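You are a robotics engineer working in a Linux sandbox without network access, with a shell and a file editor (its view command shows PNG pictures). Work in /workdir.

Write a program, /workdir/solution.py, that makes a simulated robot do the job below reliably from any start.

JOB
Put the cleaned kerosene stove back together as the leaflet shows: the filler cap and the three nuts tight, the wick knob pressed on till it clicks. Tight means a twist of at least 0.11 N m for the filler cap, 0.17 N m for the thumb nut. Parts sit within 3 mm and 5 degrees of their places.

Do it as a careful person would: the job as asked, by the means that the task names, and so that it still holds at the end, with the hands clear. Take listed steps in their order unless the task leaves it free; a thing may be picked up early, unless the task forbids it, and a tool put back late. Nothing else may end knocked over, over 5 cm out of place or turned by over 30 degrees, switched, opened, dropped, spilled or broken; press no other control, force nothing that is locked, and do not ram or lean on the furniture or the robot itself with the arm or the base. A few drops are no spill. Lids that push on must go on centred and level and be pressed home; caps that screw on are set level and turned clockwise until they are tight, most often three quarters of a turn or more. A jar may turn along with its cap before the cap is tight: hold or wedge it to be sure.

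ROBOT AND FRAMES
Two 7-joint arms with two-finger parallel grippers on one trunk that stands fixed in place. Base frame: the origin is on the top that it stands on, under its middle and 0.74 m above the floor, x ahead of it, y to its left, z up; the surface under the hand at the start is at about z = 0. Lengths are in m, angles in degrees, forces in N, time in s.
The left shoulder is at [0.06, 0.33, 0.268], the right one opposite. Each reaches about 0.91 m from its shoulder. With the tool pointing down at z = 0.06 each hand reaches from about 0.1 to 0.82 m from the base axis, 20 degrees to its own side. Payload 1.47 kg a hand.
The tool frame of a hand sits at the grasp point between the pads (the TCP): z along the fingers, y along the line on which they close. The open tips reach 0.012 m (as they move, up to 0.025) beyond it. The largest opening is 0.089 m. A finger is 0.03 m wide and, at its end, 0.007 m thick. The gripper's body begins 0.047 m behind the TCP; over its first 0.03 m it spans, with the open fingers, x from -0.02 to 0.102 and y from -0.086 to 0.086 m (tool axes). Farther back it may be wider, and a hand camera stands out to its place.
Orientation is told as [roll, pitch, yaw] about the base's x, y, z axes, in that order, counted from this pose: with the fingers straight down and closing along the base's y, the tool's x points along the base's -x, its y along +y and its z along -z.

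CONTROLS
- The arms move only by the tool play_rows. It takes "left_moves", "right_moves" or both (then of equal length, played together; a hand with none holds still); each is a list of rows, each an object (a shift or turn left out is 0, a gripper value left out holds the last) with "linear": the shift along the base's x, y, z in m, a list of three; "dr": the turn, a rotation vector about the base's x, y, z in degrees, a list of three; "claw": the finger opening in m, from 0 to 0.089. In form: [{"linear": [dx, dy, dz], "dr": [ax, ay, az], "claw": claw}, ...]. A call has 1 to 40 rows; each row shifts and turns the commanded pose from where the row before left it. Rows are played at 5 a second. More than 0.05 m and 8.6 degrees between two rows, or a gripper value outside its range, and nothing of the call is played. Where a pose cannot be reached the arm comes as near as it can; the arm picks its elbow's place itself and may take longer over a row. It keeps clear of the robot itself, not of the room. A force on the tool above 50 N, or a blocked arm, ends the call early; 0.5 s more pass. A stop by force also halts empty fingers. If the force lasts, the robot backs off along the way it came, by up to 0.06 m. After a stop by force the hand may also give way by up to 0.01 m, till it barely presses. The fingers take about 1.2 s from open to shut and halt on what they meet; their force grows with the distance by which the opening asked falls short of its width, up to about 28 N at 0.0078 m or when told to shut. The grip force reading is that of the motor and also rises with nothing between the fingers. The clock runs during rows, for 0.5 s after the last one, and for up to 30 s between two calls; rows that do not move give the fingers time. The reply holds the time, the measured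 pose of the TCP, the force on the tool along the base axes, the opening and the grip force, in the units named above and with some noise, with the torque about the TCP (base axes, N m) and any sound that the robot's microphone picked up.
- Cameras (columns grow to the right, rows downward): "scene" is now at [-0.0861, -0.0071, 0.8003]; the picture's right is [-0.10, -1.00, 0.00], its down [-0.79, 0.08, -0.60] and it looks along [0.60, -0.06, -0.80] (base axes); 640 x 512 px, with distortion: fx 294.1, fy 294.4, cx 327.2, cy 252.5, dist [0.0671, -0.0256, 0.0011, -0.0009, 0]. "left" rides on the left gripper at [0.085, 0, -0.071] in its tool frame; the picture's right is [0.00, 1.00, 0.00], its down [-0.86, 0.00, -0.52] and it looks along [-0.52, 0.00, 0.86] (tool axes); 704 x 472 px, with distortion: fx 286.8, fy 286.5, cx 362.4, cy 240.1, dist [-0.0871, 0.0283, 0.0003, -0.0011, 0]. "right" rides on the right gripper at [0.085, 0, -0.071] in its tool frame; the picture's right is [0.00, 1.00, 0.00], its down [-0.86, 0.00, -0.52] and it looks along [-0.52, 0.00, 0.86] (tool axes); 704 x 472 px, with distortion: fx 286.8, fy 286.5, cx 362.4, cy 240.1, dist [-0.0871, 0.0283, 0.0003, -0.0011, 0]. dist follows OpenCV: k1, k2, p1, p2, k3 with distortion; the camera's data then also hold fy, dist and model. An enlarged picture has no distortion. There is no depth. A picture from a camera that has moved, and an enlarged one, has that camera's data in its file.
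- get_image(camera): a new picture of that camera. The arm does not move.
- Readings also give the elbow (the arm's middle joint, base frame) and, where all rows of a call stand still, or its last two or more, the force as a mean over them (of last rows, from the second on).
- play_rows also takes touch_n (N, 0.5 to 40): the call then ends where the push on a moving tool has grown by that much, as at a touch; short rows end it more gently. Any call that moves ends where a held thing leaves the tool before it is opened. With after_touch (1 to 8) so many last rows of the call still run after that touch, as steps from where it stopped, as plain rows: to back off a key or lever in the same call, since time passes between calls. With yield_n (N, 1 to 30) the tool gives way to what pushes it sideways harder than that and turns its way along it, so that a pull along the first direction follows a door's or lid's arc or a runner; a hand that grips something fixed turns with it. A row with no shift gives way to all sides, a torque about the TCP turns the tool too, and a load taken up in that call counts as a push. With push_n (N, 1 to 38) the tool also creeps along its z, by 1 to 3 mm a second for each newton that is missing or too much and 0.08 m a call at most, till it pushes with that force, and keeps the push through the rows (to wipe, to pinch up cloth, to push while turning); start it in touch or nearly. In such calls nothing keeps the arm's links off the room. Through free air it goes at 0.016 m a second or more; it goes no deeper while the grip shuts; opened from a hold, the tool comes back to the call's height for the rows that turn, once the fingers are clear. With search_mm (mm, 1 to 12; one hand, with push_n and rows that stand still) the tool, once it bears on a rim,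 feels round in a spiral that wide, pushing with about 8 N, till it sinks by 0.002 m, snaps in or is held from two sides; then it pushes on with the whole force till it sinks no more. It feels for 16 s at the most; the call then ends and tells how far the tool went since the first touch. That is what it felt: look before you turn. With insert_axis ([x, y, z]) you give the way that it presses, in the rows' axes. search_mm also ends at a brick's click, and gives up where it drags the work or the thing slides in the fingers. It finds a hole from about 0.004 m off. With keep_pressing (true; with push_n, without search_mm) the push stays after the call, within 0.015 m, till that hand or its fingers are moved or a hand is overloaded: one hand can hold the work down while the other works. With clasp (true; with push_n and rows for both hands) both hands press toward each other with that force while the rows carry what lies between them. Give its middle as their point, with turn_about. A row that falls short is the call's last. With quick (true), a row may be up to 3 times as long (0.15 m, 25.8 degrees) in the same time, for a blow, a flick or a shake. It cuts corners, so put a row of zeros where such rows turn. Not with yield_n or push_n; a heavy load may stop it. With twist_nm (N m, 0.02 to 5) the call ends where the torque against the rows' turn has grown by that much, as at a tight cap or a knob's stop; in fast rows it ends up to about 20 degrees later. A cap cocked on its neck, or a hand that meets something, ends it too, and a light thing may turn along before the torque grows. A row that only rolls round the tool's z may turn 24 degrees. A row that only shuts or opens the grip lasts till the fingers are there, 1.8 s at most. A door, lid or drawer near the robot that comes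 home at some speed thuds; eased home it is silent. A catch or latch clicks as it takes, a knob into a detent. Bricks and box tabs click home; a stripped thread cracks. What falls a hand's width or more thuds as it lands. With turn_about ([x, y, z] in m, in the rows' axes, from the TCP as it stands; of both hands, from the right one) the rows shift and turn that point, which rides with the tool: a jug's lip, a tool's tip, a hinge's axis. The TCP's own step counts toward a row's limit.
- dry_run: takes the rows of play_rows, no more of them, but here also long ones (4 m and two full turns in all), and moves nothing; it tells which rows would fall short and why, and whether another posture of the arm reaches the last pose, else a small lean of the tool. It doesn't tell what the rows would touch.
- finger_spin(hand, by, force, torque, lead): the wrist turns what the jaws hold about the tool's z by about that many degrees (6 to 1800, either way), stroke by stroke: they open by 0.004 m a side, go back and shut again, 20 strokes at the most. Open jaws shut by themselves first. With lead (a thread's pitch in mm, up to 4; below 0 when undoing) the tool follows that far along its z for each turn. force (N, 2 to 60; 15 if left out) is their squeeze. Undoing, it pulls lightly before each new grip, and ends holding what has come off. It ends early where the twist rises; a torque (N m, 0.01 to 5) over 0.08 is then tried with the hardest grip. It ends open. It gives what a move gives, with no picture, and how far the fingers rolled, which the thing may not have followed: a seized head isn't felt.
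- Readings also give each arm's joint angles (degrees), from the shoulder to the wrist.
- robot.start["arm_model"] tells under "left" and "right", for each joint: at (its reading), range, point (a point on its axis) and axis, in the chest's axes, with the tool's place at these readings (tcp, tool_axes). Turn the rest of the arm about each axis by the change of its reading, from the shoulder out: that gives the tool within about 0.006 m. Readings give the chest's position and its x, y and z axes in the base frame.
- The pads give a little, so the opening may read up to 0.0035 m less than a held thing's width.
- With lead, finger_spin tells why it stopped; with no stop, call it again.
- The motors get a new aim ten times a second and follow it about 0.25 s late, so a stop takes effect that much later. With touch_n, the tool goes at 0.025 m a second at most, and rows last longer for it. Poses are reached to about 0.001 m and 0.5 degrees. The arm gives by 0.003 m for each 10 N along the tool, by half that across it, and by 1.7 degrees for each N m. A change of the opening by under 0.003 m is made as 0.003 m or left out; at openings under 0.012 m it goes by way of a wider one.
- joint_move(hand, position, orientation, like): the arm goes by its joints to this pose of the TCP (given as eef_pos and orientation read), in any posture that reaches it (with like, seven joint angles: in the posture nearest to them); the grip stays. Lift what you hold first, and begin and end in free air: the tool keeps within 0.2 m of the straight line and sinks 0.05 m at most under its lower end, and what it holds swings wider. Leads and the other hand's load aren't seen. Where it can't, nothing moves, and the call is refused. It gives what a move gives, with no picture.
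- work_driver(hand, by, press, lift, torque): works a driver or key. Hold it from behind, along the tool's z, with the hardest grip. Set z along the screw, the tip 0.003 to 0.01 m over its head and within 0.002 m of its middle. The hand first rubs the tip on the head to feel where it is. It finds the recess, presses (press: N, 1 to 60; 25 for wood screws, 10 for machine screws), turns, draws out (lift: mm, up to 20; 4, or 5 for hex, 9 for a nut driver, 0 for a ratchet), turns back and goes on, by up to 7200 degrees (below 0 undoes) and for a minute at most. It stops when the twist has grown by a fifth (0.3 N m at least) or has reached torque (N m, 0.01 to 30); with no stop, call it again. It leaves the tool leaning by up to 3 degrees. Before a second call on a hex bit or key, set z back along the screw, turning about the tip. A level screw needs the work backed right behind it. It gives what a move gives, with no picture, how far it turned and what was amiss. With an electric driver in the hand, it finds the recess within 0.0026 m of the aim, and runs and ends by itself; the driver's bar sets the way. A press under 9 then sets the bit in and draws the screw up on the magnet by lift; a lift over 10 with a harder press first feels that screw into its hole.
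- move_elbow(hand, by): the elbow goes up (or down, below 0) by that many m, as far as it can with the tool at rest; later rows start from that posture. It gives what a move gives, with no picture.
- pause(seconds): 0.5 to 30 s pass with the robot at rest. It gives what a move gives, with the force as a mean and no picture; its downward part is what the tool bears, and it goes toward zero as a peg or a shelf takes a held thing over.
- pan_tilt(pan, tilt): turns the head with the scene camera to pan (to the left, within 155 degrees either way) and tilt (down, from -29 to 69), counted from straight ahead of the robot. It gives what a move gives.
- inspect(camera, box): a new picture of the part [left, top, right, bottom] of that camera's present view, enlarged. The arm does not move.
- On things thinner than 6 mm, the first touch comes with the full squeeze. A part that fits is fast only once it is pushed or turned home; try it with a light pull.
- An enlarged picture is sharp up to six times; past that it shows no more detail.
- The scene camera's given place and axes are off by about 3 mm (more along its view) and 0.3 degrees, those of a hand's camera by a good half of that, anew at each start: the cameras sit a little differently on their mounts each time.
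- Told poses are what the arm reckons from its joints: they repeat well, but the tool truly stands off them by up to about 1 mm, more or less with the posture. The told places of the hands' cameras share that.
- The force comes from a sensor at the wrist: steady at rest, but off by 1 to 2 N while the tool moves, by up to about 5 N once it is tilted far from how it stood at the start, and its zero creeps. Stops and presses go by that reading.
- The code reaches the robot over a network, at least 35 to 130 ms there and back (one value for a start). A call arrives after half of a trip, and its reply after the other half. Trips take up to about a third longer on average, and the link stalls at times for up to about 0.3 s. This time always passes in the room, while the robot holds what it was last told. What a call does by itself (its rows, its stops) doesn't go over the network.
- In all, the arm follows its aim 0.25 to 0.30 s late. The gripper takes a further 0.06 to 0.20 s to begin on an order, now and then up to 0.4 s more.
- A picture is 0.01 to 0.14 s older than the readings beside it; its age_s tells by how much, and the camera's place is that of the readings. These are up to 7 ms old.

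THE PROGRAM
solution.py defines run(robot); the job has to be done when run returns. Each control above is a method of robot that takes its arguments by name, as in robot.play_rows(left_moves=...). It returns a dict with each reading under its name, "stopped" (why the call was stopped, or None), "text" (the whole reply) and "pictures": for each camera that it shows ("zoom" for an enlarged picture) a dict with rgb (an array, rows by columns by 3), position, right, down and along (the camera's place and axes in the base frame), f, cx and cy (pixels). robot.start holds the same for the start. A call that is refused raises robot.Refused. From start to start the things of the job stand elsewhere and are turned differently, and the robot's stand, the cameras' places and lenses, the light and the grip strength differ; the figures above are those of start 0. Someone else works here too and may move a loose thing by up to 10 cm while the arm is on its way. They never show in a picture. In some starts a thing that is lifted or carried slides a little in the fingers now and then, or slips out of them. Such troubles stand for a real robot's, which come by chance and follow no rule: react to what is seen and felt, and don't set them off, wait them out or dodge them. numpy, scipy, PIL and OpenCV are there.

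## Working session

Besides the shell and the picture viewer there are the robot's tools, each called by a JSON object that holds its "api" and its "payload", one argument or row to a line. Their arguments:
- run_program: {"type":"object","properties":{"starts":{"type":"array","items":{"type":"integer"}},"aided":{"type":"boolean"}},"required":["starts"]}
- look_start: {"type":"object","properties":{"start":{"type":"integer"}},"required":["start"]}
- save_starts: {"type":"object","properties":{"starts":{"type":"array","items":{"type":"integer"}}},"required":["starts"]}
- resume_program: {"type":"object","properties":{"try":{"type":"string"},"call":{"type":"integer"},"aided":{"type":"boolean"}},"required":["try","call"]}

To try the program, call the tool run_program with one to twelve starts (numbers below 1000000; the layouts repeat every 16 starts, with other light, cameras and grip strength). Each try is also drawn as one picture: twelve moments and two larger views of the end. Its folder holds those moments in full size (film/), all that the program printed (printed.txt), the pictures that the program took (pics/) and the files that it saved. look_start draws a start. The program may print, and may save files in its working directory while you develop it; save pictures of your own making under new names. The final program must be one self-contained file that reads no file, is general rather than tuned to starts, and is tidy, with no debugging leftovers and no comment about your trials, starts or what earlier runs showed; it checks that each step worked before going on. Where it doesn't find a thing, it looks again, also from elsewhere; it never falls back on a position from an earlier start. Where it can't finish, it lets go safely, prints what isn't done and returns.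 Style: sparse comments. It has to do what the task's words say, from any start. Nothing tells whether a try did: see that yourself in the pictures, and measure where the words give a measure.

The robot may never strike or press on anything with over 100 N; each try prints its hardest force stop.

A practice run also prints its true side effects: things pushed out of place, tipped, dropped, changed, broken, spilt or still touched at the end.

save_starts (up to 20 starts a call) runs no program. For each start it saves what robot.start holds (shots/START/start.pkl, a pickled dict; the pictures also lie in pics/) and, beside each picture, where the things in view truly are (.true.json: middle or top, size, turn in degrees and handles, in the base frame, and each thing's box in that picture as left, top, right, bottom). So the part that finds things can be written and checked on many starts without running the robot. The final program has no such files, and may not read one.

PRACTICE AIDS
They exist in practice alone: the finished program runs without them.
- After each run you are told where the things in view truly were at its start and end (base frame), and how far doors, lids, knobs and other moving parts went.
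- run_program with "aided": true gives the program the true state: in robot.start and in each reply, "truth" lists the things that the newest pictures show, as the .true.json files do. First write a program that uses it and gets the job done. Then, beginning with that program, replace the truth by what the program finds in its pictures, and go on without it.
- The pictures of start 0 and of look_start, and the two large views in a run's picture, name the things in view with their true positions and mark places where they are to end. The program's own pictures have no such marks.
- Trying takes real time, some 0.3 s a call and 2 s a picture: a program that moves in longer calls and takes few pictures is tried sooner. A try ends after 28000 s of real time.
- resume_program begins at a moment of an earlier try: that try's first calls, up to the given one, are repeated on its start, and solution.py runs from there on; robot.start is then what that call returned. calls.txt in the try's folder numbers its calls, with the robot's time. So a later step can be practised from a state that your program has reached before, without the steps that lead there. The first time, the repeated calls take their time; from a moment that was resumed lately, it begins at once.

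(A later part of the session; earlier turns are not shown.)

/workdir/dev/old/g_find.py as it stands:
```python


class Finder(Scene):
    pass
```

```bash
cd /workdir/dev; cat e_plan.py f_scene.py g_find.py
```

```text
class Part:
    """A loose part. Jaws close across hold (mm, in the part's frame) and reach depth beyond it; entry is the
    height at which it meets what guides it, seat the one at which it ends."""

    def __init__(self, name, shape, tint, hold, depth, width, places, entry, seat, twist=0.0):
        self.name, self.shape, self.tint, self.places, self.twist = name, shape, tint, places, twist
        self.hold, self.depth, self.width, self.entry, self.seat = (np.array(v) * MM for v in (hold, depth, width, entry, seat))
        self.spins = np.arange(0, 360, 120 if shape is PLATE else 10)
        self.opening, self.release = self.width + 10 * MM, self.width + (4 if shape is CHIMNEY else 9) * MM
        self.at = self.place = self.last = None
        self.doubtful = self.done = False
        self.ghosts = []

    def grasps(self):
        """Costs and tool poses in the part's frame, the cheapest first."""
        back = self.depth - finger_tip(self.width)
        choices = itertools.product(range(-60, 61, 10), (0, 2, 4), (0, 180)[:1 + self.hold[:2].any()])
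        return sorted(((abs(lean) / 15 + less / 3, pose(turn(Z, flip) @ turn(Y, lean) @ DOWN, self.hold) @ shift(z=back - less * MM))
                       for lean, less, flip in choices), key=lambda choice: choice[0])

    def lowest(self, T):
        return carry(T, self.shape.points)[:, 2].min()

    def stature(self, rot):
        return np.ptp(self.shape.points @ rot[2])

    def tidied(self, T):
        """The pose upright if it nearly is; a round part's x axis in the plane of its lean."""
        axis, middle = T[:3, 2], self.shape.middle(T)
        if self.shape is PLATE:
            return pose(swing(axis, Z) @ T[:3, :3], T[:3, 3]) if tilt(T) < 1.2 else T
        axis = -axis if self.shape in REVERSIBLE and axis[2] < 0 else axis
        return self.shape.posed(middle, turn(Z, bearing(axis)) @ turn(Y, angle(axis, Z) * (angle(axis, Z) > 3)))

    def lose(self, point):
        self.at, self.place, self.last = None, None, point


def make_parts():
    centre = [np.zeros(2)]
    return [Part("wick knob", KNOB, "dark", (0, 0, 10), 6, 26, [SPINDLE], 76, 64),
            Part("filler cap", CAP, "red", (0, 0, 9), 5, 30, [NECK], 73, 62, twist=0.15),
            Part("wick ring", RING, "pale", (0, 0, 33), 12, 52, centre, 100, 60),
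            Part("wick guide", GUIDE, "brass", (0, 0, 27), 11, 60, centre, 105, 60),
            Part("inner flame tube", INNER, "pale", (0, 0, 68.5), 12, 46, centre, 108, 100),
            Part("outer flame tube", OUTER, "dark", (0, 0, 54), 14, 60, centre, 105, 98),
            Part("chimney", CHIMNEY, "dark", (0, 50.2, 94), 12, 5.5, centre, 67, 60),
            *(Part("spacer post", POST, "pale", (0, 0, 90), 16, 16, RODS, 187, 60) for _ in RODS),
            Part("top plate", PLATE, "dark", (52, 0, 29), 18, 4, centre, 187, 172),
            *(Part("thumb nut", NUT, "brass", (0, 0, 9), 3.5, 25, RODS, 187, 176, twist=0.22) for _ in RODS)]


class Terrain:
    """The heights of known things on a 1 mm grid, widened by several margins."""
    CORNER, CELLS = np.array([0.0, -0.8]), np.array([900, 1600])

    def __init__(self, things):
        heights = np.zeros(self.CELLS, np.float32)
        for shape, T in things:
            points = carry(T, shape.skin())
            np.maximum.at(heights, self.cells(points), points[:, 2])
        self.maps = {}
        for margin in range(2, 17, 2):
            heights = self.maps[margin] = cv2.dilate(heights, cv2.getStructuringElement(cv2.MORPH_ELLIPSE, (5, 5)))

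    def cells(self, points):
        return tuple(np.moveaxis(np.clip(((points[..., :2] - self.CORNER) / MM + 0.5).astype(int), 0, self.CELLS - 1), -1, 0))

    def height(self, point):
        return self.maps[2][self.cells(point)]

    def headroom(self, poses, points, margins):
        """How far the points stay above everything, for each margin and pose."""
        poses = np.asarray(poses)
        points = points @ poses[:, :3, :3].transpose(0, 2, 1) + poses[:, None, :3, 3]
        cells = self.cells(points)
        return np.array([(points[..., 2] - self.maps[margin][cells]).min(1) for margin in margins])

    def crowding(self, poses, opening):
        """A cost for bringing the hand straight down to each of the poses; infinite where it would touch."""
        fingers, *rest = (shape.skin(6 * MM) for shape in gripper(round(opening / MM)))
        tight = np.vstack([self.headroom(poses, fingers, (2, 4)) < 1 * MM,
                           self.headroom(poses, np.vstack(rest), (4, 8, 16)) < np.c_[[3, 6, 12]] * MM])
        return np.where(tight, np.c_[[np.inf, 1.0, np.inf, 2.0, 0.7]], 0).sum(0)

    def costs(self, arm, part, T, grasp, opening, rise):
        """The cost of the grasp at each spin about the axis of the part at T, from up to rise above."""
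        poses = np.array([T @ spun(a) @ grasp for a in part.spins])
        cost = np.array([arm.effort(P, rise) for P in poses])
        able = np.isfinite(cost)
        if able.any():
            cost[able] += self.crowding(poses[able], opening)
        return cost


def strokes(cost):
    """For each spin, how many steps a clockwise turn can go on from there."""
    able = np.isfinite(cost)
    return np.array([np.argmin(np.r_[np.roll(able, -1 - i)[::-1], False]) - 1 for i in range(len(able))])


ABOVE = TANK.height + 0.018
SAFE, HIGH = 0.33, 0.40


class Scene:
    """Knows where everything is, and moves the hands about between it."""

    def __init__(self, robot):
        self.arms = left, right = Arm(robot, "left"), Arm(robot, "right")
        left.other, right.other = right, left
        self.parts, self.tank, self.leaflet, self.bumps = make_parts(), None, None, []

    def where(self, part):
        return part.at if part.place is None else self.tank @ part.place

    def on_stove(self, T):
        return gap(T[:3, 3], self.tank[:3, 3]) < TANK.radius

    def things(self, but=None):
        known = [(TANK, self.tank), *((part.shape, self.where(part)) for part in self.parts if part is not but)]
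        return [(shape, T) for shape, T in known if T is not None]

    def near(self, point, but=None):
        """What may hide something at the point."""
        return [(shape, T) for shape, T in self.things(but) if gap(T[:3, 3], point) < shape.radius + 0.2]

    def terrain(self):
        return Terrain([*self.things(), (LEAFLET, self.leaflet), *self.bumps])

    def seats(self, part):
        """The vacant places of a part, in the tank's frame."""
        taken = [other.place[:3, 3] for other in self.parts if other.shape is part.shape and other.place is not None]
        return [shift(*xy * MM, part.seat) for xy in part.places if all(gap(xy * MM, at) > 0.01 for at in taken)]

    def travel(self, arm, goal, claw=None):
        """Up, across and down to goal, no higher than it takes to stay well clear."""
        terrain = self.terrain()
        points = [shape.skin(10 * MM) for shape in gripper(round(max(arm.opening, claw or 0) / MM))]
        points = np.vstack(points + ([carry(inv(arm.grasp), arm.part.shape.skin(6 * MM))] if arm.part else []))
        for height in np.arange(min(arm.aim[2, 3], goal[2, 3]), 0.45, 0.015):
            a, b = (T if T[2, 3] >= height else arm.within_reach(raised(T, height - T[2, 3])) for T in (arm.aim, goal))
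            if terrain.headroom([a, *arm.path(b, 0.015, 6, a)], points, [16]).min() > 0.014:
                break
        if a is not arm.aim:
            arm.go(a)
        arm.go(*([b] if b is goal else [b, goal]), claw=claw)

    def stand_by(self, arm):
        """Takes an idle hand aside, to where its camera sees the stove."""
        at = np.array([0.42, 0.48 * arm.side, SAFE])
        goal = pose(turn(Z, bearing(self.tank[:3, 3] - at)) @ turn(Y, -35) @ DOWN, at)
        if np.linalg.norm(arm.aim[:3, 3] - at) > 0.01:
            self.travel(arm, goal, claw=OPEN)

    def circle(self, arm, point, half, height, back):
        """Enlarged pictures of a point from three sides, the hand that far above it and back from it."""
        views, terrain = [], self.terrain()
        points = np.vstack([shape.skin(10 * MM) for shape in gripper(round(OPEN / MM))])
        for winding in (90, 180, 270)[::1 if arm.winding(arm.aim) < 180 else -1]:
            T = upright(arm.outward(point) + winding, point + height * Z) @ shift(x=back)
            while terrain.headroom([arm.within_reach(T)], points, [16]).min() < 0.03:
                T = raised(T, 0.02)
            self.travel(arm, arm.within_reach(T), claw=OPEN)
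            views.append(arm.look(point, half))
        return views

    def find_tank(self, views, guess, distance, spin):
        """Looks for the tank within that distance and turn of a guess; returns whether it is there."""
        offsets = itertools.product(np.arange(-distance, distance + 0.01, 0.04), repeat=2)
        found = rank(views, TANK, [shift(*xy) @ guess for xy in offsets], 0.025)[0][1]
        T = polish(views, TANK, pose(guess[:3, :3], found[:3, 3] * [1, 1, 0]), freedom(10, 0, 0, 0))
        T = max((T @ spun(a) for a in range(-spin, spin, 3)), key=lambda T: support(views, TANK, T)[1])
        T = polish(views, TANK, T, SLIDING)
        share = support(views, TANK, T)[0]
        print('   find_tank', T[:3, 3], bearing(T[:3, 0]), share)
        if share > (0.4 if self.tank is None else support(views, TANK, self.tank)[0] + 0.05):
            self.tank = T
        return self.tank is T

    def calibrate(self, arm):
        """Measures the tank, and how the arm's camera sits."""
        views = self.circle(arm, self.tank[:3, 3] + 0.09 * Z, 0.13, 0.16, 0)
        if support(views, TANK, polish(views, TANK, self.tank, SLIDING))[0] < 0.3:
            self.find_tank(views[-1:], self.tank, 0.12, 60)
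            views = self.circle(arm, self.tank[:3, 3] + 0.09 * Z, 0.13, 0.16, 0)
        T = polish(views, TANK, self.tank, SLIDING, coarsest=40, sway=freedom(4, 4, 0.4, 0.4))
        self.tank = max((T @ spun(a) for a in (0, 120, 240)), key=lambda T: support(views, TANK, T)[1])
        print('calib', arm.name, arm.mount * 1e3, support(views, TANK, self.tank)[0], self.tank[:3, 3], bearing(self.tank[:3, 0]))

    def fit(self, part, views, middle):
        """The pose of a part whose middle is about known, and its support."""
        shape, others = part.shape, self.near(middle, part)
        rots = [turn(Z, a) for a in range(0, 120, 6)] if shape is PLATE else sphere(15, 90 if shape in REVERSIBLE else 180)
        T, share = search(views, shape, [shape.posed(middle, rot) for rot in rots], 0.008 + 0.2 * shape.size,
                          freedom(10, 10, 15, 10 * (shape is PLATE)), others, 8)
        return part.tidied(T), share

    def study(self, part):
        """Makes sure of a part's pose from three sides."""
        middle = part.shape.middle(part.at)
        arm = self.arms[int(middle[1] < 0)]
        self.stand_by(arm.other)
        T, share = self.fit(part, self.circle(arm, middle, 1.3 * part.shape.size + 0.01, 0.08 + part.shape.size, 0.05), middle)
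        print('   study', middle, round(tilt(part.at)), '->', part.shape.middle(T), round(tilt(T), 1), round(share, 2))
        if share < 0.35:
            part.ghosts.append(middle)
            part.lose(middle)
            raise Retry("it is no longer there")
        part.at, part.doubtful = T, False

    def confirm(self, part, arm):
        """Checks from close by that the part still lies where it was seen, and refines its pose."""
        middle = part.shape.middle(part.at)
        views, others = [arm.look(middle, 1.4 * part.shape.size + 0.005)], self.near(middle, part)
        spin = 5 * (part.shape is PLATE)
        T = polish(views, part.shape, part.at, freedom(3, 1, 0, spin) if tilt(part.at) < 0.01 else freedom(2, 2, 1, spin), others)
        if support(views, part.shape, T, others)[0] < 0.3:
            part.lose(middle)
            raise Retry("it is no longer there")
        part.at = T

    def track(self, arm):
        """Measures the tank again, as it slides easily."""
        views, others = [arm.look(self.tank[:3, 3] + 0.1 * Z, 0.14)], self.near(self.tank[:3, 3])[1:]
        if arm.part:
            others.append((arm.part.shape, arm.pose @ inv(arm.grasp)))
        T = polish(views, TANK, self.tank, freedom(5, 0, 0, 2), others, coarsest=40)
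        if support(views, TANK, T, others)[0] < 0.22 and self.find_tank([arm.look(), arm.other.look()], self.tank, 0.12, 60):
            raise Retry("the tank has moved")
        self.tank = T
        return views[0]

    def sight(self, arm, target):
        """Measures the tank, and the part in the hand over its target, from two sides."""
        part, shape, wide = arm.part, arm.part.shape, self.track(arm)
        held = arm.pose @ inv(arm.grasp)
        points = np.vstack([carry(held, shape.points), target])
        centre = (points.min(0) + points.max(0)) / 2
        half = np.linalg.norm(points - centre, axis=1).max()
        own, side = arm.look(shape.middle(held), 1.2 * shape.size + 0.015), arm.other.look(centre, half + 0.04)
        stove = self.near(target)
        others = [*stove[1:], (shape, held)]
        self.tank = polish([wide, own], TANK, self.tank, freedom(2, 0, 0, 1), others, coarsest=100)
        side.mount = side.mount.copy()
        polish([side], TANK, self.tank, FIXED, others, coarsest=100, sway=freedom(3, 0, 0, 0))
        lever = part.hold[2] * np.array([0.08, 0.02, 0, 0, 0, 0])
        sigma = np.r_[3 * MM, 1.5 * MM, 3 * MM, np.radians([1.0, 4.0, 1.5 * (shape is PLATE)]) + 1e-9] + lever
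        T = polish([own, side], shape, held, sigma, stove)
        if support([own], shape, T, stove)[0] < 0.35:
            turned = [held @ pose(turn(Y, a), part.hold) @ pose(at=-part.hold) for a in range(-48, 49, 6)]
            wider = polish([own, side], shape, rank([own, side], shape, turned, 0.012, stove)[0][1], 3 * sigma, stove)
            T = max(T, wider, key=lambda T: support([own, side], shape, T, stove)[0])
        arm.grasp = inv(T) @ arm.pose
        if angle(T[:3, 2], held[:3, 2]) > 12:
            raise Retry("it has turned in the fingers")

    def examine(self, part, arm):
        """Checks from two sides that the part sits in its place."""
        seat = self.where(part)
        middle = part.shape.middle(seat)
        views, others = [a.look(middle, 1.2 * part.shape.size + 0.02) for a in (arm, arm.other)], self.near(middle, part)
        T = polish(views, part.shape, seat, freedom(3, 6, 5, 0), others)
        print('   examine', (inv(seat) @ T)[:3, 3] * 1e3, round(tilt(T), 1), support(views, part.shape, T, others)[0], support(views, part.shape, seat, others)[0])


CELL = 4 * MM
GRID = np.stack(np.meshgrid(np.arange(0.1, 0.8, CELL), np.arange(-0.7, 0.7, CELL), [0], indexing="ij"), -1)[:, :, 0]
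LYING = [turn(Z, a) @ turn(Y, 90) for a in range(0, 180, 20)]
WORK = np.array([0.53, 0.0, 0.0])
LIKELY, SURE = 0.38, 0.56


def from_above(view, image):
    """An image of the view as a map of the table top."""
    uv = view.project(GRID)
    return lookup(image, uv) * view.inside(uv)


def table_colour(view):
    uv = view.project(GRID[50:135])
    colours = lookup(view.log, uv)[view.inside(uv)]
    r, g, b = colours.T
    wood = (r - g > 0.02) & (r - g < 0.25) & (g - b > 0.08)
    colours = colours[wood] if wood.mean() > 0.05 else colours
    return np.median(colours[colours.mean(1) >= np.percentile(colours.mean(1), 40)], 0)


def leaflet_foot(views):
    """The pose of the middle of the leaflet's lower edge."""
    paper = sum(from_above(view, view.tint("paper")) for view in views)
    window, fits = GRID[:121, :121] - GRID[60, 60], []
    for yaw in range(-45, 46):
        x, y, _ = np.moveaxis(window @ turn(Z, yaw), -1, 0)
        kernel = (np.abs(x) < 0.02) * (np.abs(y) < 0.232) * np.where((x < 0) & (np.abs(y) < 0.212), 1.0, -1.0)
        score = cv2.filter2D(paper, -1, kernel)
        fits.append((score.max(), pose(turn(Z, yaw), GRID[np.unravel_index(score.argmax(), score.shape)])))
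    return max(fits, key=lambda fit: fit[0])[1]


class Finder(Scene):
    """Looks for the things on the table."""

    def __init__(self, robot):
        super().__init__(robot)
        self.bare, self.top = np.zeros(GRID.shape[:2], bool), None

    def overview(self, arm):
        view = arm.look()
        view.table = arm.table = table_colour(view)
        return view

    def survey(self):
        for dx in (0, -0.06, 0.05):
            for arm in self.arms:
                arm.go(upright(180 + 90 * arm.side, WORK + [dx, 0.2 * arm.side, HIGH]), claw=OPEN)
            views = [self.overview(arm) for arm in self.arms]
            self.leaflet = leaflet_foot(views)
            if self.find_tank(views, shift(*WORK), 0.2, 180):
                break
        else:
            raise GiveUp("the tank is nowhere to be seen")
        self.stand_by(self.arms[1])
        scans = []
        for arm in self.arms:
            self.calibrate(arm)
            scans.append(self.scan(arm, WORK + 0.315 * arm.side * Y))
        for shape in sorted({part.shape for part in self.parts}, key=lambda shape: -shape.size):
            self.identify([part for part in self.parts if part.shape is shape], scans)
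        for part in self.parts:
            self.find(part)

    def scan(self, arm, centre, height=HIGH):
        """Two views down on the table round a point, from opposite sides."""
        views = []
        for way in (-arm.side, arm.side):
            self.travel(arm, arm.within_reach(upright(180 + 90 * way, centre + [0, 0.13 * way, height])), claw=OPEN)
            views.append(self.overview(arm))
            rough = cv2.dilate(views[-1].edge_maps().max(0), np.ones((3, 3)))
            self.bare |= from_above(views[-1], views[-1].tint("wood") * (rough < 0.62)) > 0.5
        labels, _ = ndimage.label(ndimage.binary_opening(self.bare))
        self.top = cv2.convexHull(GRID[labels == np.bincount(labels[labels > 0]).argmax()][:, :2].astype(np.float32))
        return arm, views, centre

    def taken(self, part, T):
        """Whether a thing that is known already accounts for a part seen at T."""
        return any(np.linalg.norm(shape.middle(known) - part.shape.middle(T)) < 0.7 * min(shape.size, part.shape.size)
                   and (shape is part.shape or not self.on_stove(known)) for shape, known in self.things(part))

    def possible(self, part, point):
        """Whether a part can be at a point: on the table, or on the stove if it was lost over it."""
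        if self.on_stove(pose(at=point)):
            return part.last is not None and gap(part.last, self.tank[:3, 3]) < 0.2
        x, y, _ = carry(inv(self.leaflet), point)
        return (x > 0 or abs(y) > 0.21) and cv2.pointPolygonTest(self.top, tuple(point[:2]), True) > -0.02

    def seeds(self, part, scans, rots):
        """Rough poses at which the part may lie, the likeliest first, with the scans that show them."""
        def mask(view):
            return cv2.dilate(view.tint(part.tint) * (1 - view.silhouette(known)), np.ones((5, 5)))

        known = [(LEAFLET, self.leaflet), *((shape, T) for shape, T in self.things(part) if not self.on_stove(T))]
        terrain, ranked, seeds = self.terrain(), [], []
        for scan in scans:
            _, views, centre = scan
            cells = [centre + [x, y, 0] for x in np.arange(-0.23, 0.22, 0.04) for y in np.arange(-0.3, 0.33, 0.04)]
            cells = [cell + Z * terrain.height(cell) * self.on_stove(pose(at=cell)) for cell in cells if self.possible(part, cell)]
            guesses = [part.shape.posed(cell + Z * (part.stature(rot) / 2 + 5 * MM), rot) for cell in cells for rot in rots]
            if guesses:
                ranked += [(*item, scan) for item in rank(views, part.shape, guesses, 0.024, [(TANK, self.tank)], mask)]
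        for _, T, scan in sorted(ranked, key=lambda item: -item[0])[:200]:
            middle = part.shape.middle(T)
            apart = all(gap(middle, part.shape.middle(other)) > max(part.shape.radius, 0.02) for other, _ in seeds)
            if apart and self.possible(part, middle) and not self.taken(part, T):
                seeds.append((T, scan))
        return seeds

    def identify(self, parts, scans):
        """Gives parts of one kind the best of the poses that an enlarged picture bears out."""
        part, fits = parts[0], []
        for rots in ([np.eye(3)], LYING)[:1 if part.shape is PLATE else 2]:
            for seed, (arm, views, _) in self.seeds(part, scans, rots)[:len(parts) + 4]:
                middle, low = part.shape.middle(seed), min(part.shape.radius, part.shape.height / 2)
                middle = views[1].at_height(views[1].project(middle), max(middle[2], low))
                views, others = [arm.look(middle, 1.5 * part.shape.size + 0.015), views[0]], self.near(middle, part)
                T, share = self.fit(part, views, middle)
                firm = firmness(views[0], part.shape, T, others)
                tinted = colour_share(views, part.shape, T, part.tint, others)
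                print('   cand', part.name, views[0].n, middle, '->', part.shape.middle(T), round(tilt(T)), round(share, 2), round(firm, 2), round(tinted, 2), round(part.lowest(T), 3))
                share = (2 * share + firm) / 3
                share -= max(0.45 - tinted, 0) + 0.2 * any(gap(part.shape.middle(T), ghost) < 0.02 for ghost in part.ghosts)
                if share > LIKELY and self.possible(part, part.shape.middle(T)) and -0.015 < part.lowest(T) < 0.03 + 0.18 * self.on_stove(T):
                    fits.append((share, T))
                if self.assign(parts, fits) > SURE:
                    return

    def assign(self, parts, fits):
        """Hands out the best fits; returns the support of the poorest that was needed."""
        for part in parts:
            part.at, part.doubtful = None, True
        waiting = list(parts)
        for share, T in sorted(fits, key=lambda fit: -fit[0]):
            if not self.taken(waiting[0], T):
                part = waiting.pop(0)
                part.at, part.doubtful = T, share < SURE or tilt(T) > 0.01
                if not waiting:
                    return share
        return 0

    def find(self, part):
        """Looks for a part whose place is not known, first near where it was last seen."""
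        last = WORK if part.last is None else part.last * [1, 1, 0]
        sides = sorted((WORK + 0.315 * side * Y for side in (1, -1)), key=lambda centre: gap(centre, last))
        near = np.clip(last, [0.45, -0.35, 0], [0.58, 0.35, 0])
        for centre, height in ((near, HIGH), (sides[0] - 0.06 * X, 0.35), (WORK, 0.37), (sides[1], 0.35), (sides[0] + 0.04 * X, 0.3)):
            if part.at is None:
                arm = self.arms[int(centre[1] < 0)]
                self.stand_by(arm.other)
                self.identify([part], [self.scan(arm, centre, height)])
        return part.at is not None

    def free_spots(self, part):
        """Upright poses on bare table, clear of everything, the roomiest first."""
        terrain = self.terrain()
        clear = self.bare & (terrain.maps[16][terrain.cells(GRID)] < MM) & (GRID[..., 0] > 0.3) & (np.abs(GRID[..., 1]) < 0.6)
        room = np.minimum(ndimage.distance_transform_edt(ndimage.binary_closing(clear)) * CELL, part.shape.size + 0.04)
        score, spots = np.where(room > part.shape.radius + 5 * MM, room - 0.03 * np.linalg.norm(GRID - WORK, axis=2), -1), []
        while len(spots) < 8 and score.max() > -1:
            spots.append(pose(at=GRID[np.unravel_index(score.argmax(), score.shape)]))
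            score[np.linalg.norm(GRID - spots[-1][:3, 3], axis=2) < 0.08] = -1
        return spots
```

```bash
cd /workdir/dev; cat h_job.py zdev.py zrun.py steps.py pp.sh sm.sh ed.py offline.py
```

```text
class Job(Finder):
    """Moves the parts."""

    def plan(self, part, start, goals):
        """The cheapest arm, spin of the part's frame and grasp that take the part from start to one of the goals, or None."""
        terrain, best = self.terrain(), (np.inf,)
        for (cost, grasp), arm in itertools.product(part.grasps(), self.arms):
            if cost >= best[0] or not goals:
                break
            picks = terrain.costs(arm, part, start, grasp, part.opening, self.lift(part, start))
            cost += picks.min() + 10 * max(-arm.side * start[1, 3], 0)
            if cost < best[0]:
                cost += self.placing(terrain, arm, part, goals, grasp)[0]
            if cost < best[0]:
                best = cost, arm, start @ spun(part.spins[picks.argmin()]), grasp
        return best[1:] or None

    def lift(self, part, T):
        """How far a part at T has to rise to be free."""
        return ABOVE - part.lowest(T) if self.on_stove(T) else 0.045

    def placing(self, terrain, arm, part, goals, grasp):
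        """The cost and the pose of the part for the best goal and spin at which to set it down."""
        best = np.inf, None
        for goal in goals:
            cost = terrain.costs(arm, part, goal, grasp, part.release, self.lift(part, goal))
            if part.twist and self.on_stove(goal):
                cost = cost + 12 / (strokes(cost) + 2)
            if cost.min() < best[0]:
                best = cost.min(), goal @ spun(part.spins[cost.argmin()])
        return best

    def destinations(self, part):
        """Its seats; else spots at which to stand it for a new grip; else ones at which to lay it on its side."""
        seats = [self.tank @ place for place in self.seats(part)]
        yield seats
        spots = self.free_spots(part)
        yield [spot for spot in spots if self.plan(part, spot, seats)]
        yield [spot @ spun(a) @ pose(turn(Y, 90), Z * part.shape.radius) for spot in spots[:2] for a in range(0, 360, 60)]

    def pick(self, part):
        if part.doubtful:
            self.study(part)
        plan = next(filter(None, (self.plan(part, part.at, goals) for goals in self.destinations(part))), None)
        if plan is None:
            part.lose(part.at[:3, 3])
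            self.bumps = []
            raise Retry("no hand can take it where it lies")
        arm, part.at, grasp = plan
        self.stand_by(arm.other)
        top = TANK.height if self.on_stove(part.at) else carry(part.at, part.shape.points)[:, 2].max()
        rise = top + 0.03 - carry(part.at @ grasp, Z * finger_tip(part.opening))[2]
        self.travel(arm, raised(part.at @ grasp, rise), claw=part.opening)
        self.confirm(part, arm)
        self.reach(arm, part, part.at @ grasp, rise)
        arm.clasp(part)
        grasp = inv(part.at) @ arm.pose
        arm.part, arm.grasp = part, grasp @ shift(y=carry(inv(grasp), part.hold)[1])
        arm.free, part.at = arm.aim[2, 3] + self.lift(part, part.at), None
        arm.withdraw(0.035 if part.shape is POST else 0.012)

    def reach(self, arm, part, tool, rise):
        """Lowers the open fingers round a part."""
        arm.free, rise = arm.aim[2, 3], min(rise - 0.02, 2 * part.shape.size)
        arm.steer(raised(tool, rise))
        if arm.feel(-rise, 4, 0.004):
            arm.step(MM * Z)
            if arm.pose[2, 3] - tool[2, 3] > 0.5 * part.depth + 3 * MM:
                self.bumps.append((fingertips(arm.opening), arm.pose))
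                raise Retry("the fingers met something beside it")

    def deliver(self, part, arm):
        terrain = self.terrain()
        options = (self.placing(terrain, arm, part, goals, arm.grasp)[1] for goals in self.destinations(part))
        goal = next((T for T in options if T is not None), None)
        if goal is None:
            raise GiveUp(f"there is no room to set the {part.name} down")
        self.travel(arm, raised(goal, self.lift(part, goal)) @ arm.grasp)
        if self.on_stove(goal):
            self.mount(part, arm, inv(self.tank) @ goal)
        else:
            self.set_down(part, arm, goal)

    def set_down(self, part, arm, goal):
        arm.free, rest = arm.aim[2, 3] + 0.02, arm.settle()
        arm.feel(-self.lift(part, goal) - 0.01, 3, 0.003)
        arm.unload(rest)
        part.at, part.doubtful = arm.pose @ inv(arm.grasp), True
        arm.jaws(part.opening)
        arm.withdraw()

    def mount(self, part, arm, place):
        """Puts the held part in its place, which is given in the tank's frame."""
        arm.free = arm.aim[2, 3]
        self.hover(part, arm, place, ABOVE)
        if part.entry + 0.04 < ABOVE:
            if arm.feel(part.entry + 0.015 - ABOVE):
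                raise Retry("it met something over its place")
            self.hover(part, arm, place, part.entry + 0.015)
        rest, tool = arm.settle(), self.tank @ place @ arm.grasp
        self.enter(part, arm, tool)
        short = self.lower(part, arm, tool, rest)
        print('   short', short * 1e3)
        if part.shape is NUT:
            room = strokes(self.terrain().costs(arm, part, arm.aim @ inv(arm.grasp), arm.grasp, part.release, 0))[0]
            TRUTH(arm, part)
            self.stroke(part, arm, arm.grasp, min(10 * room, 90))
            TRUTH(arm, part)
        arm.unload(rest)
        part.place = place
        arm.jaws(part.release)
        arm.free = arm.aim[2, 3] + ABOVE - carry(arm.aim, Z * finger_tip(part.release))[2]
        arm.withdraw()

    def hover(self, part, arm, place, height):
        """Brings the held part over its place, by sight."""
        for _ in range(4):
            self.sight(arm, carry(self.tank @ place, Z * (part.entry - part.seat)))
            tool = raised(self.tank @ place, height - part.seat) @ arm.grasp
            move, spin = difference(arm.pose, tool)
            arm.play(arm.path(tool, 0.01, 3))
            if np.linalg.norm(move[:2]) < 2.5 * MM and np.linalg.norm(spin) < 2:
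                break

    def enter(self, part, arm, tool):
        """Dabs the held part on what guides it until it goes on."""
        entry = raised(tool, part.entry - part.seat)
        arm.steer(raised(entry, 3 * MM), inv(arm.grasp)[:3, 3])
        for seek in (lambda: arm.feel(-9 * MM, 4, 0.0015), lambda: arm.push(6, search_mm=4)):
            seek()
            arm.settle()
            print('   entered', (entry[2, 3] - arm.pose[2, 3]) * 1e3, (carry(arm.pose, inv(arm.grasp)[:3, 3]) - carry(tool, inv(arm.grasp)[:3, 3])) * 1e3)
            if arm.pose[2, 3] < entry[2, 3] - 2.5 * MM:
                return
        raise Retry("it would not go on")

    def lower(self, part, arm, tool, rest):
        """Slides the held part down toward its seat, easing off side loads; returns how far short it stayed."""
        stuck = 0
        while stuck < (1 if part.twist or part.shape is KNOB else 3):
            load, height = arm.settle() - rest, arm.pose[2, 3] - tool[2, 3]
            print('   load', load, 'height', height * 1e3)
            if np.linalg.norm(load[:2]) > 1.2:
                arm.step(np.clip(load * [1, 1, 0] * 0.25, -1, 1) * MM)
            touched = arm.feel(-min(height + 3 * MM, 0.035), 3 + stuck, 0.004 if height > 0.03 else 0.002)
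            if touched and arm.pose[2, 3] - tool[2, 3] < 1.5 * MM or height < -3 * MM:
                break
            stuck = stuck + 1 if height - (arm.pose[2, 3] - tool[2, 3]) < 1 * MM else 0
        return arm.pose[2, 3] - tool[2, 3]

    def stance(self, part, seat):
        """The best arm and grasp for working on a part that is on the stove."""
        terrain, best = self.terrain(), (np.inf,)
        for (cost, grasp), arm in itertools.product(part.grasps(), self.arms):
            if cost < best[0]:
                placing, T = self.placing(terrain, arm, part, [seat], grasp)
                cost += placing + 2 * (arm is not self.busy())
                if cost < best[0]:
                    best = cost, arm, inv(seat) @ T @ grasp
        if len(best) == 1:
            raise GiveUp(f"no hand can get at the {part.name}")
        self.stand_by(best[1].other)
        return best[1:]

    def busy(self):
        return min(self.arms, key=lambda arm: gap(arm.aim[:3, 3], self.tank[:3, 3]))

    def press(self, part):
        """Pushes the knob home with shut fingers."""
        seat = self.where(part)
        arm, grasp = self.stance(part, seat)
        tool = pose((seat @ grasp)[:3, :3], carry(seat, Z * part.shape.height)) @ shift(z=-finger_tip(0))
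        self.travel(arm, raised(tool, ABOVE - part.seat - part.shape.height), claw=0)
        arm.free = arm.aim[2, 3]
        arm.steer(raised(tool, 0.016))
        rest = arm.settle()
        arm.feel(-0.02, 3, 0.002)
        for _ in range(25):
            load = arm.settle() - rest
            arm.step(np.r_[np.clip(load[:2] * 0.3, -1.5, 1.5), -2] * MM)
            if re.search("snap|click", arm.heard) or load[2] > 38:
                break
        arm.unload(rest)
        arm.withdraw(0.005)

    def stroke(self, part, arm, grasp, span):
        """Turns the part in the fingers clockwise under a light push; returns the angle if it did not come tight."""
        T = arm.aim @ inv(grasp)
        poses = [raised(T, -(2 + a / 100) * MM) @ spun(-a) @ grasp for a in np.arange(0, span + 1, 5)]
        print('   stroke', span, (inv(self.tank) @ arm.pose @ inv(grasp))[:3, 3] * 1e3)
        if poses and arm.play(poses, twist_nm=part.twist):
            arm.settle()
            return True
        return False

    def tighten(self, part):
        seat = raised(self.where(part), 2 * MM)
        arm, grasp = self.stance(part, seat)
        tool = seat @ grasp
        rise = ABOVE + 0.01 - carry(tool, Z * finger_tip(part.release))[2]
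        self.travel(arm, raised(tool, rise), claw=part.release)
        self.track(arm)
        self.reach(arm, part, raised(self.where(part), 2 * MM) @ grasp, rise)
        self.track(arm)
        seat = raised(self.where(part), 2 * MM)
        span = 10 * strokes(self.terrain().costs(arm, part, seat, grasp, part.release, 0))[0]
        for _ in range(20):
            arm.steer(seat @ grasp)
            rest = arm.settle()
            arm.clasp(part)
            tight = self.stroke(part, arm, grasp, span)
            arm.jaws(part.release)
            TRUTH(arm, part)
            if tight:
                break
            arm.play([seat @ spun(-a) @ grasp for a in np.linspace(span, 0, int(span / 8) + 2)])
        arm.withdraw(0.012)

    def advance(self, part):
        """Takes a part from whatever state it is in to being done."""
        for _ in range(4):
            if part.place is None and not any(arm.part for arm in self.arms) and not self.find(part):
                raise GiveUp(f"the {part.name} is nowhere to be seen")
            if part.at is not None:
                self.pick(part)
            for arm in self.arms:
                if arm.part:
                    self.deliver(part, arm)
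            if part.place is not None:
                if part.twist:
                    self.tighten(part)
                elif part.shape is KNOB:
                    self.press(part)
                self.examine(part, self.busy())
                return
        raise Retry("it never got to the stove")

    def recover(self):
        """Brings the hands back into free air."""
        for arm in self.arms:
            if arm.free and not arm.part:
                arm.jaws(arm.opening + 8 * MM)
            arm.withdraw()

    def install(self, part):
        for _ in range(6):
            try:
                self.recover()
                self.advance(part)
                part.done = True
                return
            except Retry as trouble:
                print(f"{part.name}: {trouble}")
        raise GiveUp(f"the {part.name} failed six times")


import pickle, traceback
np.set_printoptions(precision=3, suppress=True, linewidth=200)
LOG = dict(n=0, views=[])


def spy(robot, quiet=False):
    class R:
        start, Refused = robot.start, robot.Refused
        def __getattr__(self, name):
            def call(**k):
                r = getattr(robot, name)(**k)
                LOG['n'] += 1
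                LOG['last'] = r
                if name != 'inspect' and not quiet:
                    for h in ('left', 'right'):
                        if h + '_moves' in k or k.get('hand') == h or name == 'pause' and LOG.get('h') == h:
                            LOG['h'] = h
                            opts = {a: b for a, b in k.items() if not a.endswith('_moves')}
                            extra = [l for l in r['text'].split('\n') if not re.match(r'(left|right|time_s|chest|head|truth)', l) and l.strip()]
                            print(f"  #{LOG['n']} {h[0]} n{len(k.get(h + '_moves', []))}", opts or '', (np.array(r[h + '_eef_pos']) * 1e3).round(1).tolist(), r[h + '_orientation'], 'F', r[h + '_wrist_force'], 'T', r[h + '_torque'],
                                  'w', r[h + '_gripper_width'], r[h + '_finger_force'], (r['stopped'] or '')[:75], ' | '.join(extra)[:300])
                return r
            return call
    return R()


_look = Arm.look
def look(self, *a):
    v = _look(self, *a)
    LOG['views'].append(dict(n=LOG['n'], arm=self.name, told=v.told, mount=v.mount.copy(), table=self.table, poses=[(x.pose, x.opening) for x in (self, self.other)]))
    v.n = LOG['n']
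    return v
Arm.look = look

NAMES = {id(v): k for k, v in list(globals().items()) if isinstance(v, Shape)}
_polish = polish
def noisy(views, shape, T, sigma=LOOSE, others=(), coarsest=28, sway=FIXED):
    if QUIET: return _polish(views, shape, T, sigma, others, coarsest, sway)
    m = views[0].mount.copy()
    R = _polish(views, shape, T, sigma, others, coarsest, sway)
    if not QUIET: print('    fit', NAMES[id(shape)], [getattr(v, 'n', 0) for v in views], 'd', (R[:3, 3] - T[:3, 3]) * 1e3, 'r', difference(T, R)[1], 'sway', (views[0].mount - m)[:3] * 1e3,
          'sup', [round(float(support([v], shape, R, others)[0]), 2) for v in views])
    LOG.setdefault('fits', []).append((NAMES[id(shape)], [(v.n, v.mount.copy()) for v in views], T, R, [(NAMES[id(s)], P) for s, P in others]))
    return R


QUIET = []
_search = search
def search(*a, **k):
    QUIET.append(1)
    try:
        return _search(*a, **k)
    finally:
        QUIET.pop()


def dump():
    pickle.dump({k: LOG.get(k) for k in ('views', 'fits')}, open('log.pkl', 'wb'))


def save_state(job, robot, tag):
    start = {k: robot.start[k] for k in ('chest position', 'arm_model', 'text')}
    arms = [{k: (dict(v, rgb=np.zeros(v['rgb'].shape[:2] + (0,))) if k == 'lens' else v) for k, v in vars(a).items() if k not in ('robot', 'other', 'part')} for a in job.arms]
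    extra = {k: v for k, v in vars(job).items() if k in ('tank', 'leaflet', 'bare', 'top')}
    pickle.dump(dict(extra=extra, arms=arms, parts=[(p.at, p.place, p.done, p.doubtful, p.last) for p in job.parts], n=LOG['n']), open(f'state_{tag}.pkl', 'wb'))
    print('STATE', tag, 'call', LOG['n'])


def load_state(robot, data):
    job = Job.__new__(Job)
    job.arms = Arm.__new__(Arm), Arm.__new__(Arm)
    for a, d, o in zip(job.arms, data['arms'], job.arms[::-1]):
        vars(a).update(d, robot=robot, other=o, part=None)
    job.parts, job.bumps = make_parts(), []
    vars(job).update(data['extra'])
    for p, (p.at, p.place, p.done, p.doubtful, p.last) in zip(job.parts, data['parts']):
        pass
    LOG['n'] = data['n']
    return job


_follow = Arm.follow
def follow(self, poses, stopped):
    _follow(self, poses, stopped)
    m, r = difference(self.aim, self.pose)
    if np.linalg.norm(m) > 1.5 * MM or np.linalg.norm(r) > 0.7: print('      off', (m * 1e3).round(1), r.round(1))
Arm.follow = follow


def TRUTH(arm, part):
    r = arm.robot.get_image(camera='scene')
    for t in r.get('truth') or []:
        if 'tank' in t['name'] or part.name in t['name'] and t['centre'][2] > 0.05: print('      TRUE', t['name'], t['centre'], t['yaw'], t['tilt'], t['foot_top_z'])


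def report(job, robot, parts):
    r = robot.get_image(camera='scene')
    tr = r.get('truth') or []
    out = []
    for p in parts:
        T = job.where(p)
        ts = [t for t in tr if p.name in t['name']]
        if T is None or not ts:
            out.append(f'{p.name}: {"MISSING" if T is None else "unseen"}'); continue
        t = min(ts, key=lambda t: np.linalg.norm(p.shape.middle(T) - t['centre']))
        out.append(f"{p.name}: {((p.shape.middle(T) - t['centre']) * 1e3).round().astype(int)} t{tilt(T):.0f}/{t['tilt']}")
    print('REPORT', '; '.join(out))


def run(robot):
    global polish
    robot = spy(robot)
    job = load_state(robot, pickle.loads(STATE)) if STATE else Job(robot)
    try:
        if not STATE:
            job.survey()
            report(job, robot, job.parts)
            save_state(job, robot, 0)
        polish = noisy
        for k in STEPS:
            print('==', k, job.parts[k].name, 't', LOG.get('last', {}).get('time_s'))
            job.install(job.parts[k])
            report(job, robot, [job.parts[k]])
            save_state(job, robot, k + 1)
        for arm in job.arms:
            job.stand_by(arm)
    except Exception:
        print(traceback.format_exc())
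    dump()
    print('END', [p.name for p in job.parts if not p.done], '\n' * 60)
import sys,glob,pickle
a,b=int(sys.argv[1]),int(sys.argv[2])
st=b''
if len(sys.argv)>3:
    st=open(sorted(glob.glob('/workdir/runs/%s*'%sys.argv[3]))[-1]+'/state_%d.pkl'%a,'rb').read(); print('call',pickle.loads(st)['n'])
open('/workdir/dev/zsteps.py','w').write(f'\nSTEPS = range({a}, {b})\nSTATE = {st!r}\n')
#!/bin/bash
# pp.sh RUN from to : compact print of a run's log between two '==' markers
f=$(ls -d /workdir/runs/$1* | tail -1)/printed.txt
awk -v a="== $2 " -v b="== $3 " 'index($0,a)==1{p=1} index($0,b)==1{p=0} p&&NF' $f | grep -v "^ *off" | sed -e "s/stopped in row \([0-9]*\) ([a-z]* hand): the force on the tool changed.*/TOUCH\1/" -e "s/stopped in row \([0-9]*\) ([a-z]* hand): the \(twist\|torque\).*/TWIST\1/" -e "s/'touch_n': /t/" -e 's/np.float64//g' -e 's/, / /g' -e 's/  */ /g' -e 's/ sway \[[-0. ]*\]//' -e 's/ T \[[^]]* \([^ ]*\)\]/ Tz\1/' -e 's/\(\.[0-9][0-9][0-9][0-9]\)[0-9]*/\1/g' -e 's/\(w [0-9.]*\) [0-9.]*/\1/' | cut -c1-170
#!/bin/bash
for d in /workdir/runs/$1*; do echo -n "${d##*start}: "; grep -E "^==|^[a-z ]*: |short [-0-9]|^END" $d/printed.txt | sed 's/   short /s/; s/\(s-\?[0-9]*\.[0-9]\)[0-9]*/\1/; s/^== \([0-9]*\) .*/|\1/; s/^[a-z ]*: //' | cut -c1-40 | tr '\n' ' '; echo; done
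def sub(f,a,b,n=1):
    s=open(f).read(); assert a in s,(f,a); open(f,'w').write(s.replace(a,b,n))
def between(f,a,b,new):
    s=open(f).read(); i=s.index(a); j=s.index(b,i) if b else len(s); open(f,'w').write(s[:i]+new+s[j:])
exec(open('/workdir/dev/lib.py').read().replace("__file__","'/workdir/dev/lib.py'"))
from truth import truth
class Fake:
    def __init__(s,n): s.start=pickle.load(open(f'/workdir/shots/{n}/start.pkl','rb'))
def setup(n,seed=0):
    rng=np.random.default_rng(seed)
    job=Job(Fake(n)); tr=truth(n)
    t=[t for t in tr if 'tank' in t['name']][0]
    job.tank=pose(turn(Z,t['yaw']-90),(*t['centre'][:2],0))
    L=[t for t in tr if 'leaflet' in t['name']]
    job.leaflet=pose(turn(Z,L[0]['yaw']-90),(*L[0]['centre'][:2],0))@shift(x=0.097) if L else shift(0.34,0,0)
    used=[]
    for p in job.parts:
        for t in tr:
            if p.name in t['name'] and p.at is None and not any(t is u for u in used):
                used.append(t)
                p.at=p.shape.posed(np.array(t['centre']),turn(Z,rng.uniform(0,360))@turn(Y,t['tilt']))
    return job
if __name__=='__main__':
  for n in range(16):
    job=setup(n); out=[]; t0=time.time()
    for p in job.parts:
        places=[shift(*(xy*MM),p.seat) for xy in p.places]
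        places=[P for P in places if not any(o.shape is p.shape and o.place is not None and gap(o.place[:3,3],P[:3,3])<0.01 for o in job.parts)]
        if p.at is None: out.append('?'); p.place=places[0]; continue
        r=job.plan(p,p.at,[job.tank@P for P in places])
        if not r: out.append(f'{p.name[-5:]}:NONE(t{tilt(p.at):.0f})'); p.place=places[0]; p.at=None; continue
        arm,g=r; tl=angle((p.at@g)[:3,2],-Z); p.at=None
        ter=job.terrain()
        c,seat=job.placing(ter,arm,p,[job.tank@P for P in places],g)
        p.place=inv(job.tank)@seat
        out.append(f'{p.name[-4:]}:{arm.name[0]}{tl:.0f}/{angle(g[:3,2],-Z):.0f}')
    print(n,' '.join(out),f'{time.time()-t0:.0f}s')
```

```bash
cd /workdir/runs; ls | tr '\n' ' '; echo; grep -h -i "leant" 017_start*/printed.txt | cut -c1-330 | head -8; echo; for d in 017_start*; do echo $d $(grep -c -i leant $d/printed.txt); done; echo; grep -h "examine" 017_start43/printed.txt 017_start36/printed.txt 017_start44/printed.txt | cut -c1-90; ls 017_start43 | head -30; head -5 017_start43/calls.txt | cut -c1-200
```

```text
002_start0 003_start0 005_start0 006_start0 007_start0 008_start0 009_start0 009_start12 010_start4 011_start4 012_start4 013_start4 014_start4 015_start4 016_start16 016_start17 016_start19 016_start21 016_start22 016_start23 016_start25 016_start27 016_start28 016_start31 017_start32 017_start33 017_start35 017_start36 017_start38 017_start41 017_start43 017_start44 018_start48 018_start59 
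  #252 r n19  [645.1, -514.5, 142.9] [0.1, -0.4, 77.3] F [0.7, 0.1, 0.2] T [0.0, 0.1, -0.01] w 0.0887 0.0  the right upper arm leant on something, up to 5 N
  #254 r n14  [706.1, -475.8, 142.7] [0.1, 0.1, 167.2] F [0.3, 0.0, 0.2] T [0.01, 0.04, -0.01] w 0.0887 0.1  the right upper arm leant on something, up to 16 N
  #256 r n14  [666.9, -415.9, 143.1] [-0.1, 0.0, -102.5] F [0.6, 0.0, 0.0] T [0.01, 0.08, 0.0] w 0.0887 0.2  the right upper arm leant on something, up to 13 N
  #266 r n14  [704.9, -476.5, 142.8] [0.1, 0.0, 167.4] F [0.4, -0.3, 0.0] T [0.05, 0.06, -0.01] w 0.0887 0.1  the right upper arm leant on something, up to 17 N
  #268 r n14  [666.2, -416.5, 142.9] [0.1, 0.1, -102.8] F [0.5, -0.1, 0.1] T [0.02, 0.06, -0.01] w 0.0887 0.0  the right upper arm leant on something, up to 16 N
  #277 r n14  [705.1, -476.0, 143.3] [0.2, 0.0, 167.5] F [0.4, -0.2, 0.1] T [0.04, 0.05, -0.01] w 0.0887 0.0  the right upper arm leant on something, up to 13 N
  #279 r n14  [666.3, -415.6, 142.6] [0.0, -0.1, -102.9] F [0.5, -0.4, 0.3] T [0.07, 0.07, -0.01] w 0.0887 0.2  the right upper arm leant on something, up to 11 N
  #290 r n14  [705.3, -476.8, 142.7] [0.1, -0.1, 167.4] F [0.4, -0.4, 0.1] T [0.07, 0.06, -0.01] w 0.0887 0.0  the right upper arm leant on something, up to 4 N

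017_start32 9
017_start33 0
017_start35 0
017_start36 0
017_start38 0
017_start41 0
017_start43 3
017_start44 0

   examine [-0.652 -0.144  0.256] 1.9 0.49748228881286716 0.45222385906766477
   examine [ 1.029 -0.185  1.565] 2.1 0.7433214631578959 0.4977911989128282
   examine [-0.563 -0.22   0.191] 0.3 0.5258630477416856 0.3879466989641401
   examine [-0.869 -0.475 -0.131] 0.8 0.6881009975536881 0.28791467116355307
   examine [ 0.236 -0.171 -4.319] 0.2 0.722993197633172 0.3420916169959167
   examine [-2.239 -1.435 -0.041] 1.7 0.6593153878749742 0.40753182883973393
   examine [ 1.211 -1.078  0.071] 0.9 0.642073588404131 0.5691261541650271
   examine [-0.969 -0.67  -0.693] 2.9 0.5177142093822256 0.39690056824718917
   examine [-0.587 -0.201  3.278] 0.1 0.783055957958493 0.4377365266326751
   examine [-2.146  0.038 -0.043] 1.1 0.5935068013520153 0.5044643701197742
   examine [ 0.284 -1.836  2.522] 0.2 0.5409140850990033 0.43991974791692123
   examine [-0.019  0.334 -0.243] 1.7 0.7862504459740378 0.6778932979609502
   examine [1.116 1.542 1.061] 4.1 0.275839696927076 0.2348364962404482
   examine [-0.278  0.444  1.096] 0.9 0.6838020557116034 0.6067631829008379
   examine [-0.082  0.592  0.338] 0.6 0.596783346604423 0.5825602247518287
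   examine [ 0.26  -0.376 -0.402] 1.6 0.6645914401918904 0.49330644111599
   examine [-0.308  0.202 -0.325] 0.1 0.5747946935186278 0.5482368279063827
   examine [-0.538 -0.183 -0.041] 0.7 0.697382089689069 0.42989011229027335
   examine [-0.161 -0.41  -4.149] 0.1 0.6376279942035831 0.2619089039794517
   examine [-0.63   0.497 -0.033] 0.3 0.6678767535030734 0.43382078172235644
   examine [ 0.272 -0.1   -0.306] 0.3 0.7510218496632793 0.5209958558338686
   examine [-0.429  0.071 -0.266] 0.1 0.8230720390778755 0.6808568812884123
   examine [-0.504  0.145 -0.286] 0.1 0.7922850428995051 0.547715135877067
   examine [-0.828  0.66  -0.177] 0.3 0.7568728913118176 0.25886726515711966
   examine [ 0.24  -0.01   1.793] 1.5 0.6378874467190944 0.49613473712133693
   examine [ 0.034  0.195 -0.603] 3.4 0.5197901132296936 0.44869508644207273
   examine [ 0.433  0.632 -0.646] 0.5 0.652943520153402 0.43190747988873773
   examine [ 0.317  0.48  -0.772] 0.4 0.7222588470962584 0.501869854673372
   examine [ 0.217  0.846 -4.474] 0.3 0.7564811948382725 0.3192396014458887
   examine [ 1.146 -1.114 -0.294] 1.4 0.7486900692195485 0.6740816842662121
   examine [-0.265  0.826 -0.364] 0.3 0.6818956404490937 0.46223589875894205
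   examine [ 0.725 -0.515 -0.732] 0.2 0.7910047398700243 0.4042553801930235
   examine [ 0.095 -0.49   2.152] 0.2 0.7435573776857757 0.4484601118883568
   examine [ 0.23  -0.681 -0.29 ] 0.2 0.769162988087748 0.4564968615931701
calls.txt
film
film.png
log.pkl
pics
printed.txt
solution.py
state_0.pkl
state_1.pkl
state_10.pkl
state_11.pkl
state_12.pkl
state_13.pkl
state_14.pkl
state_2.pkl
state_3.pkl
state_4.pkl
state_5.pkl
state_6.pkl
state_7.pkl
state_8.pkl
state_9.pkl
1 7.8 s play_rows
2 11.3 s play_rows
3 11.4 s inspect
4 11.6 s inspect
5 23.5 s play_rows
```

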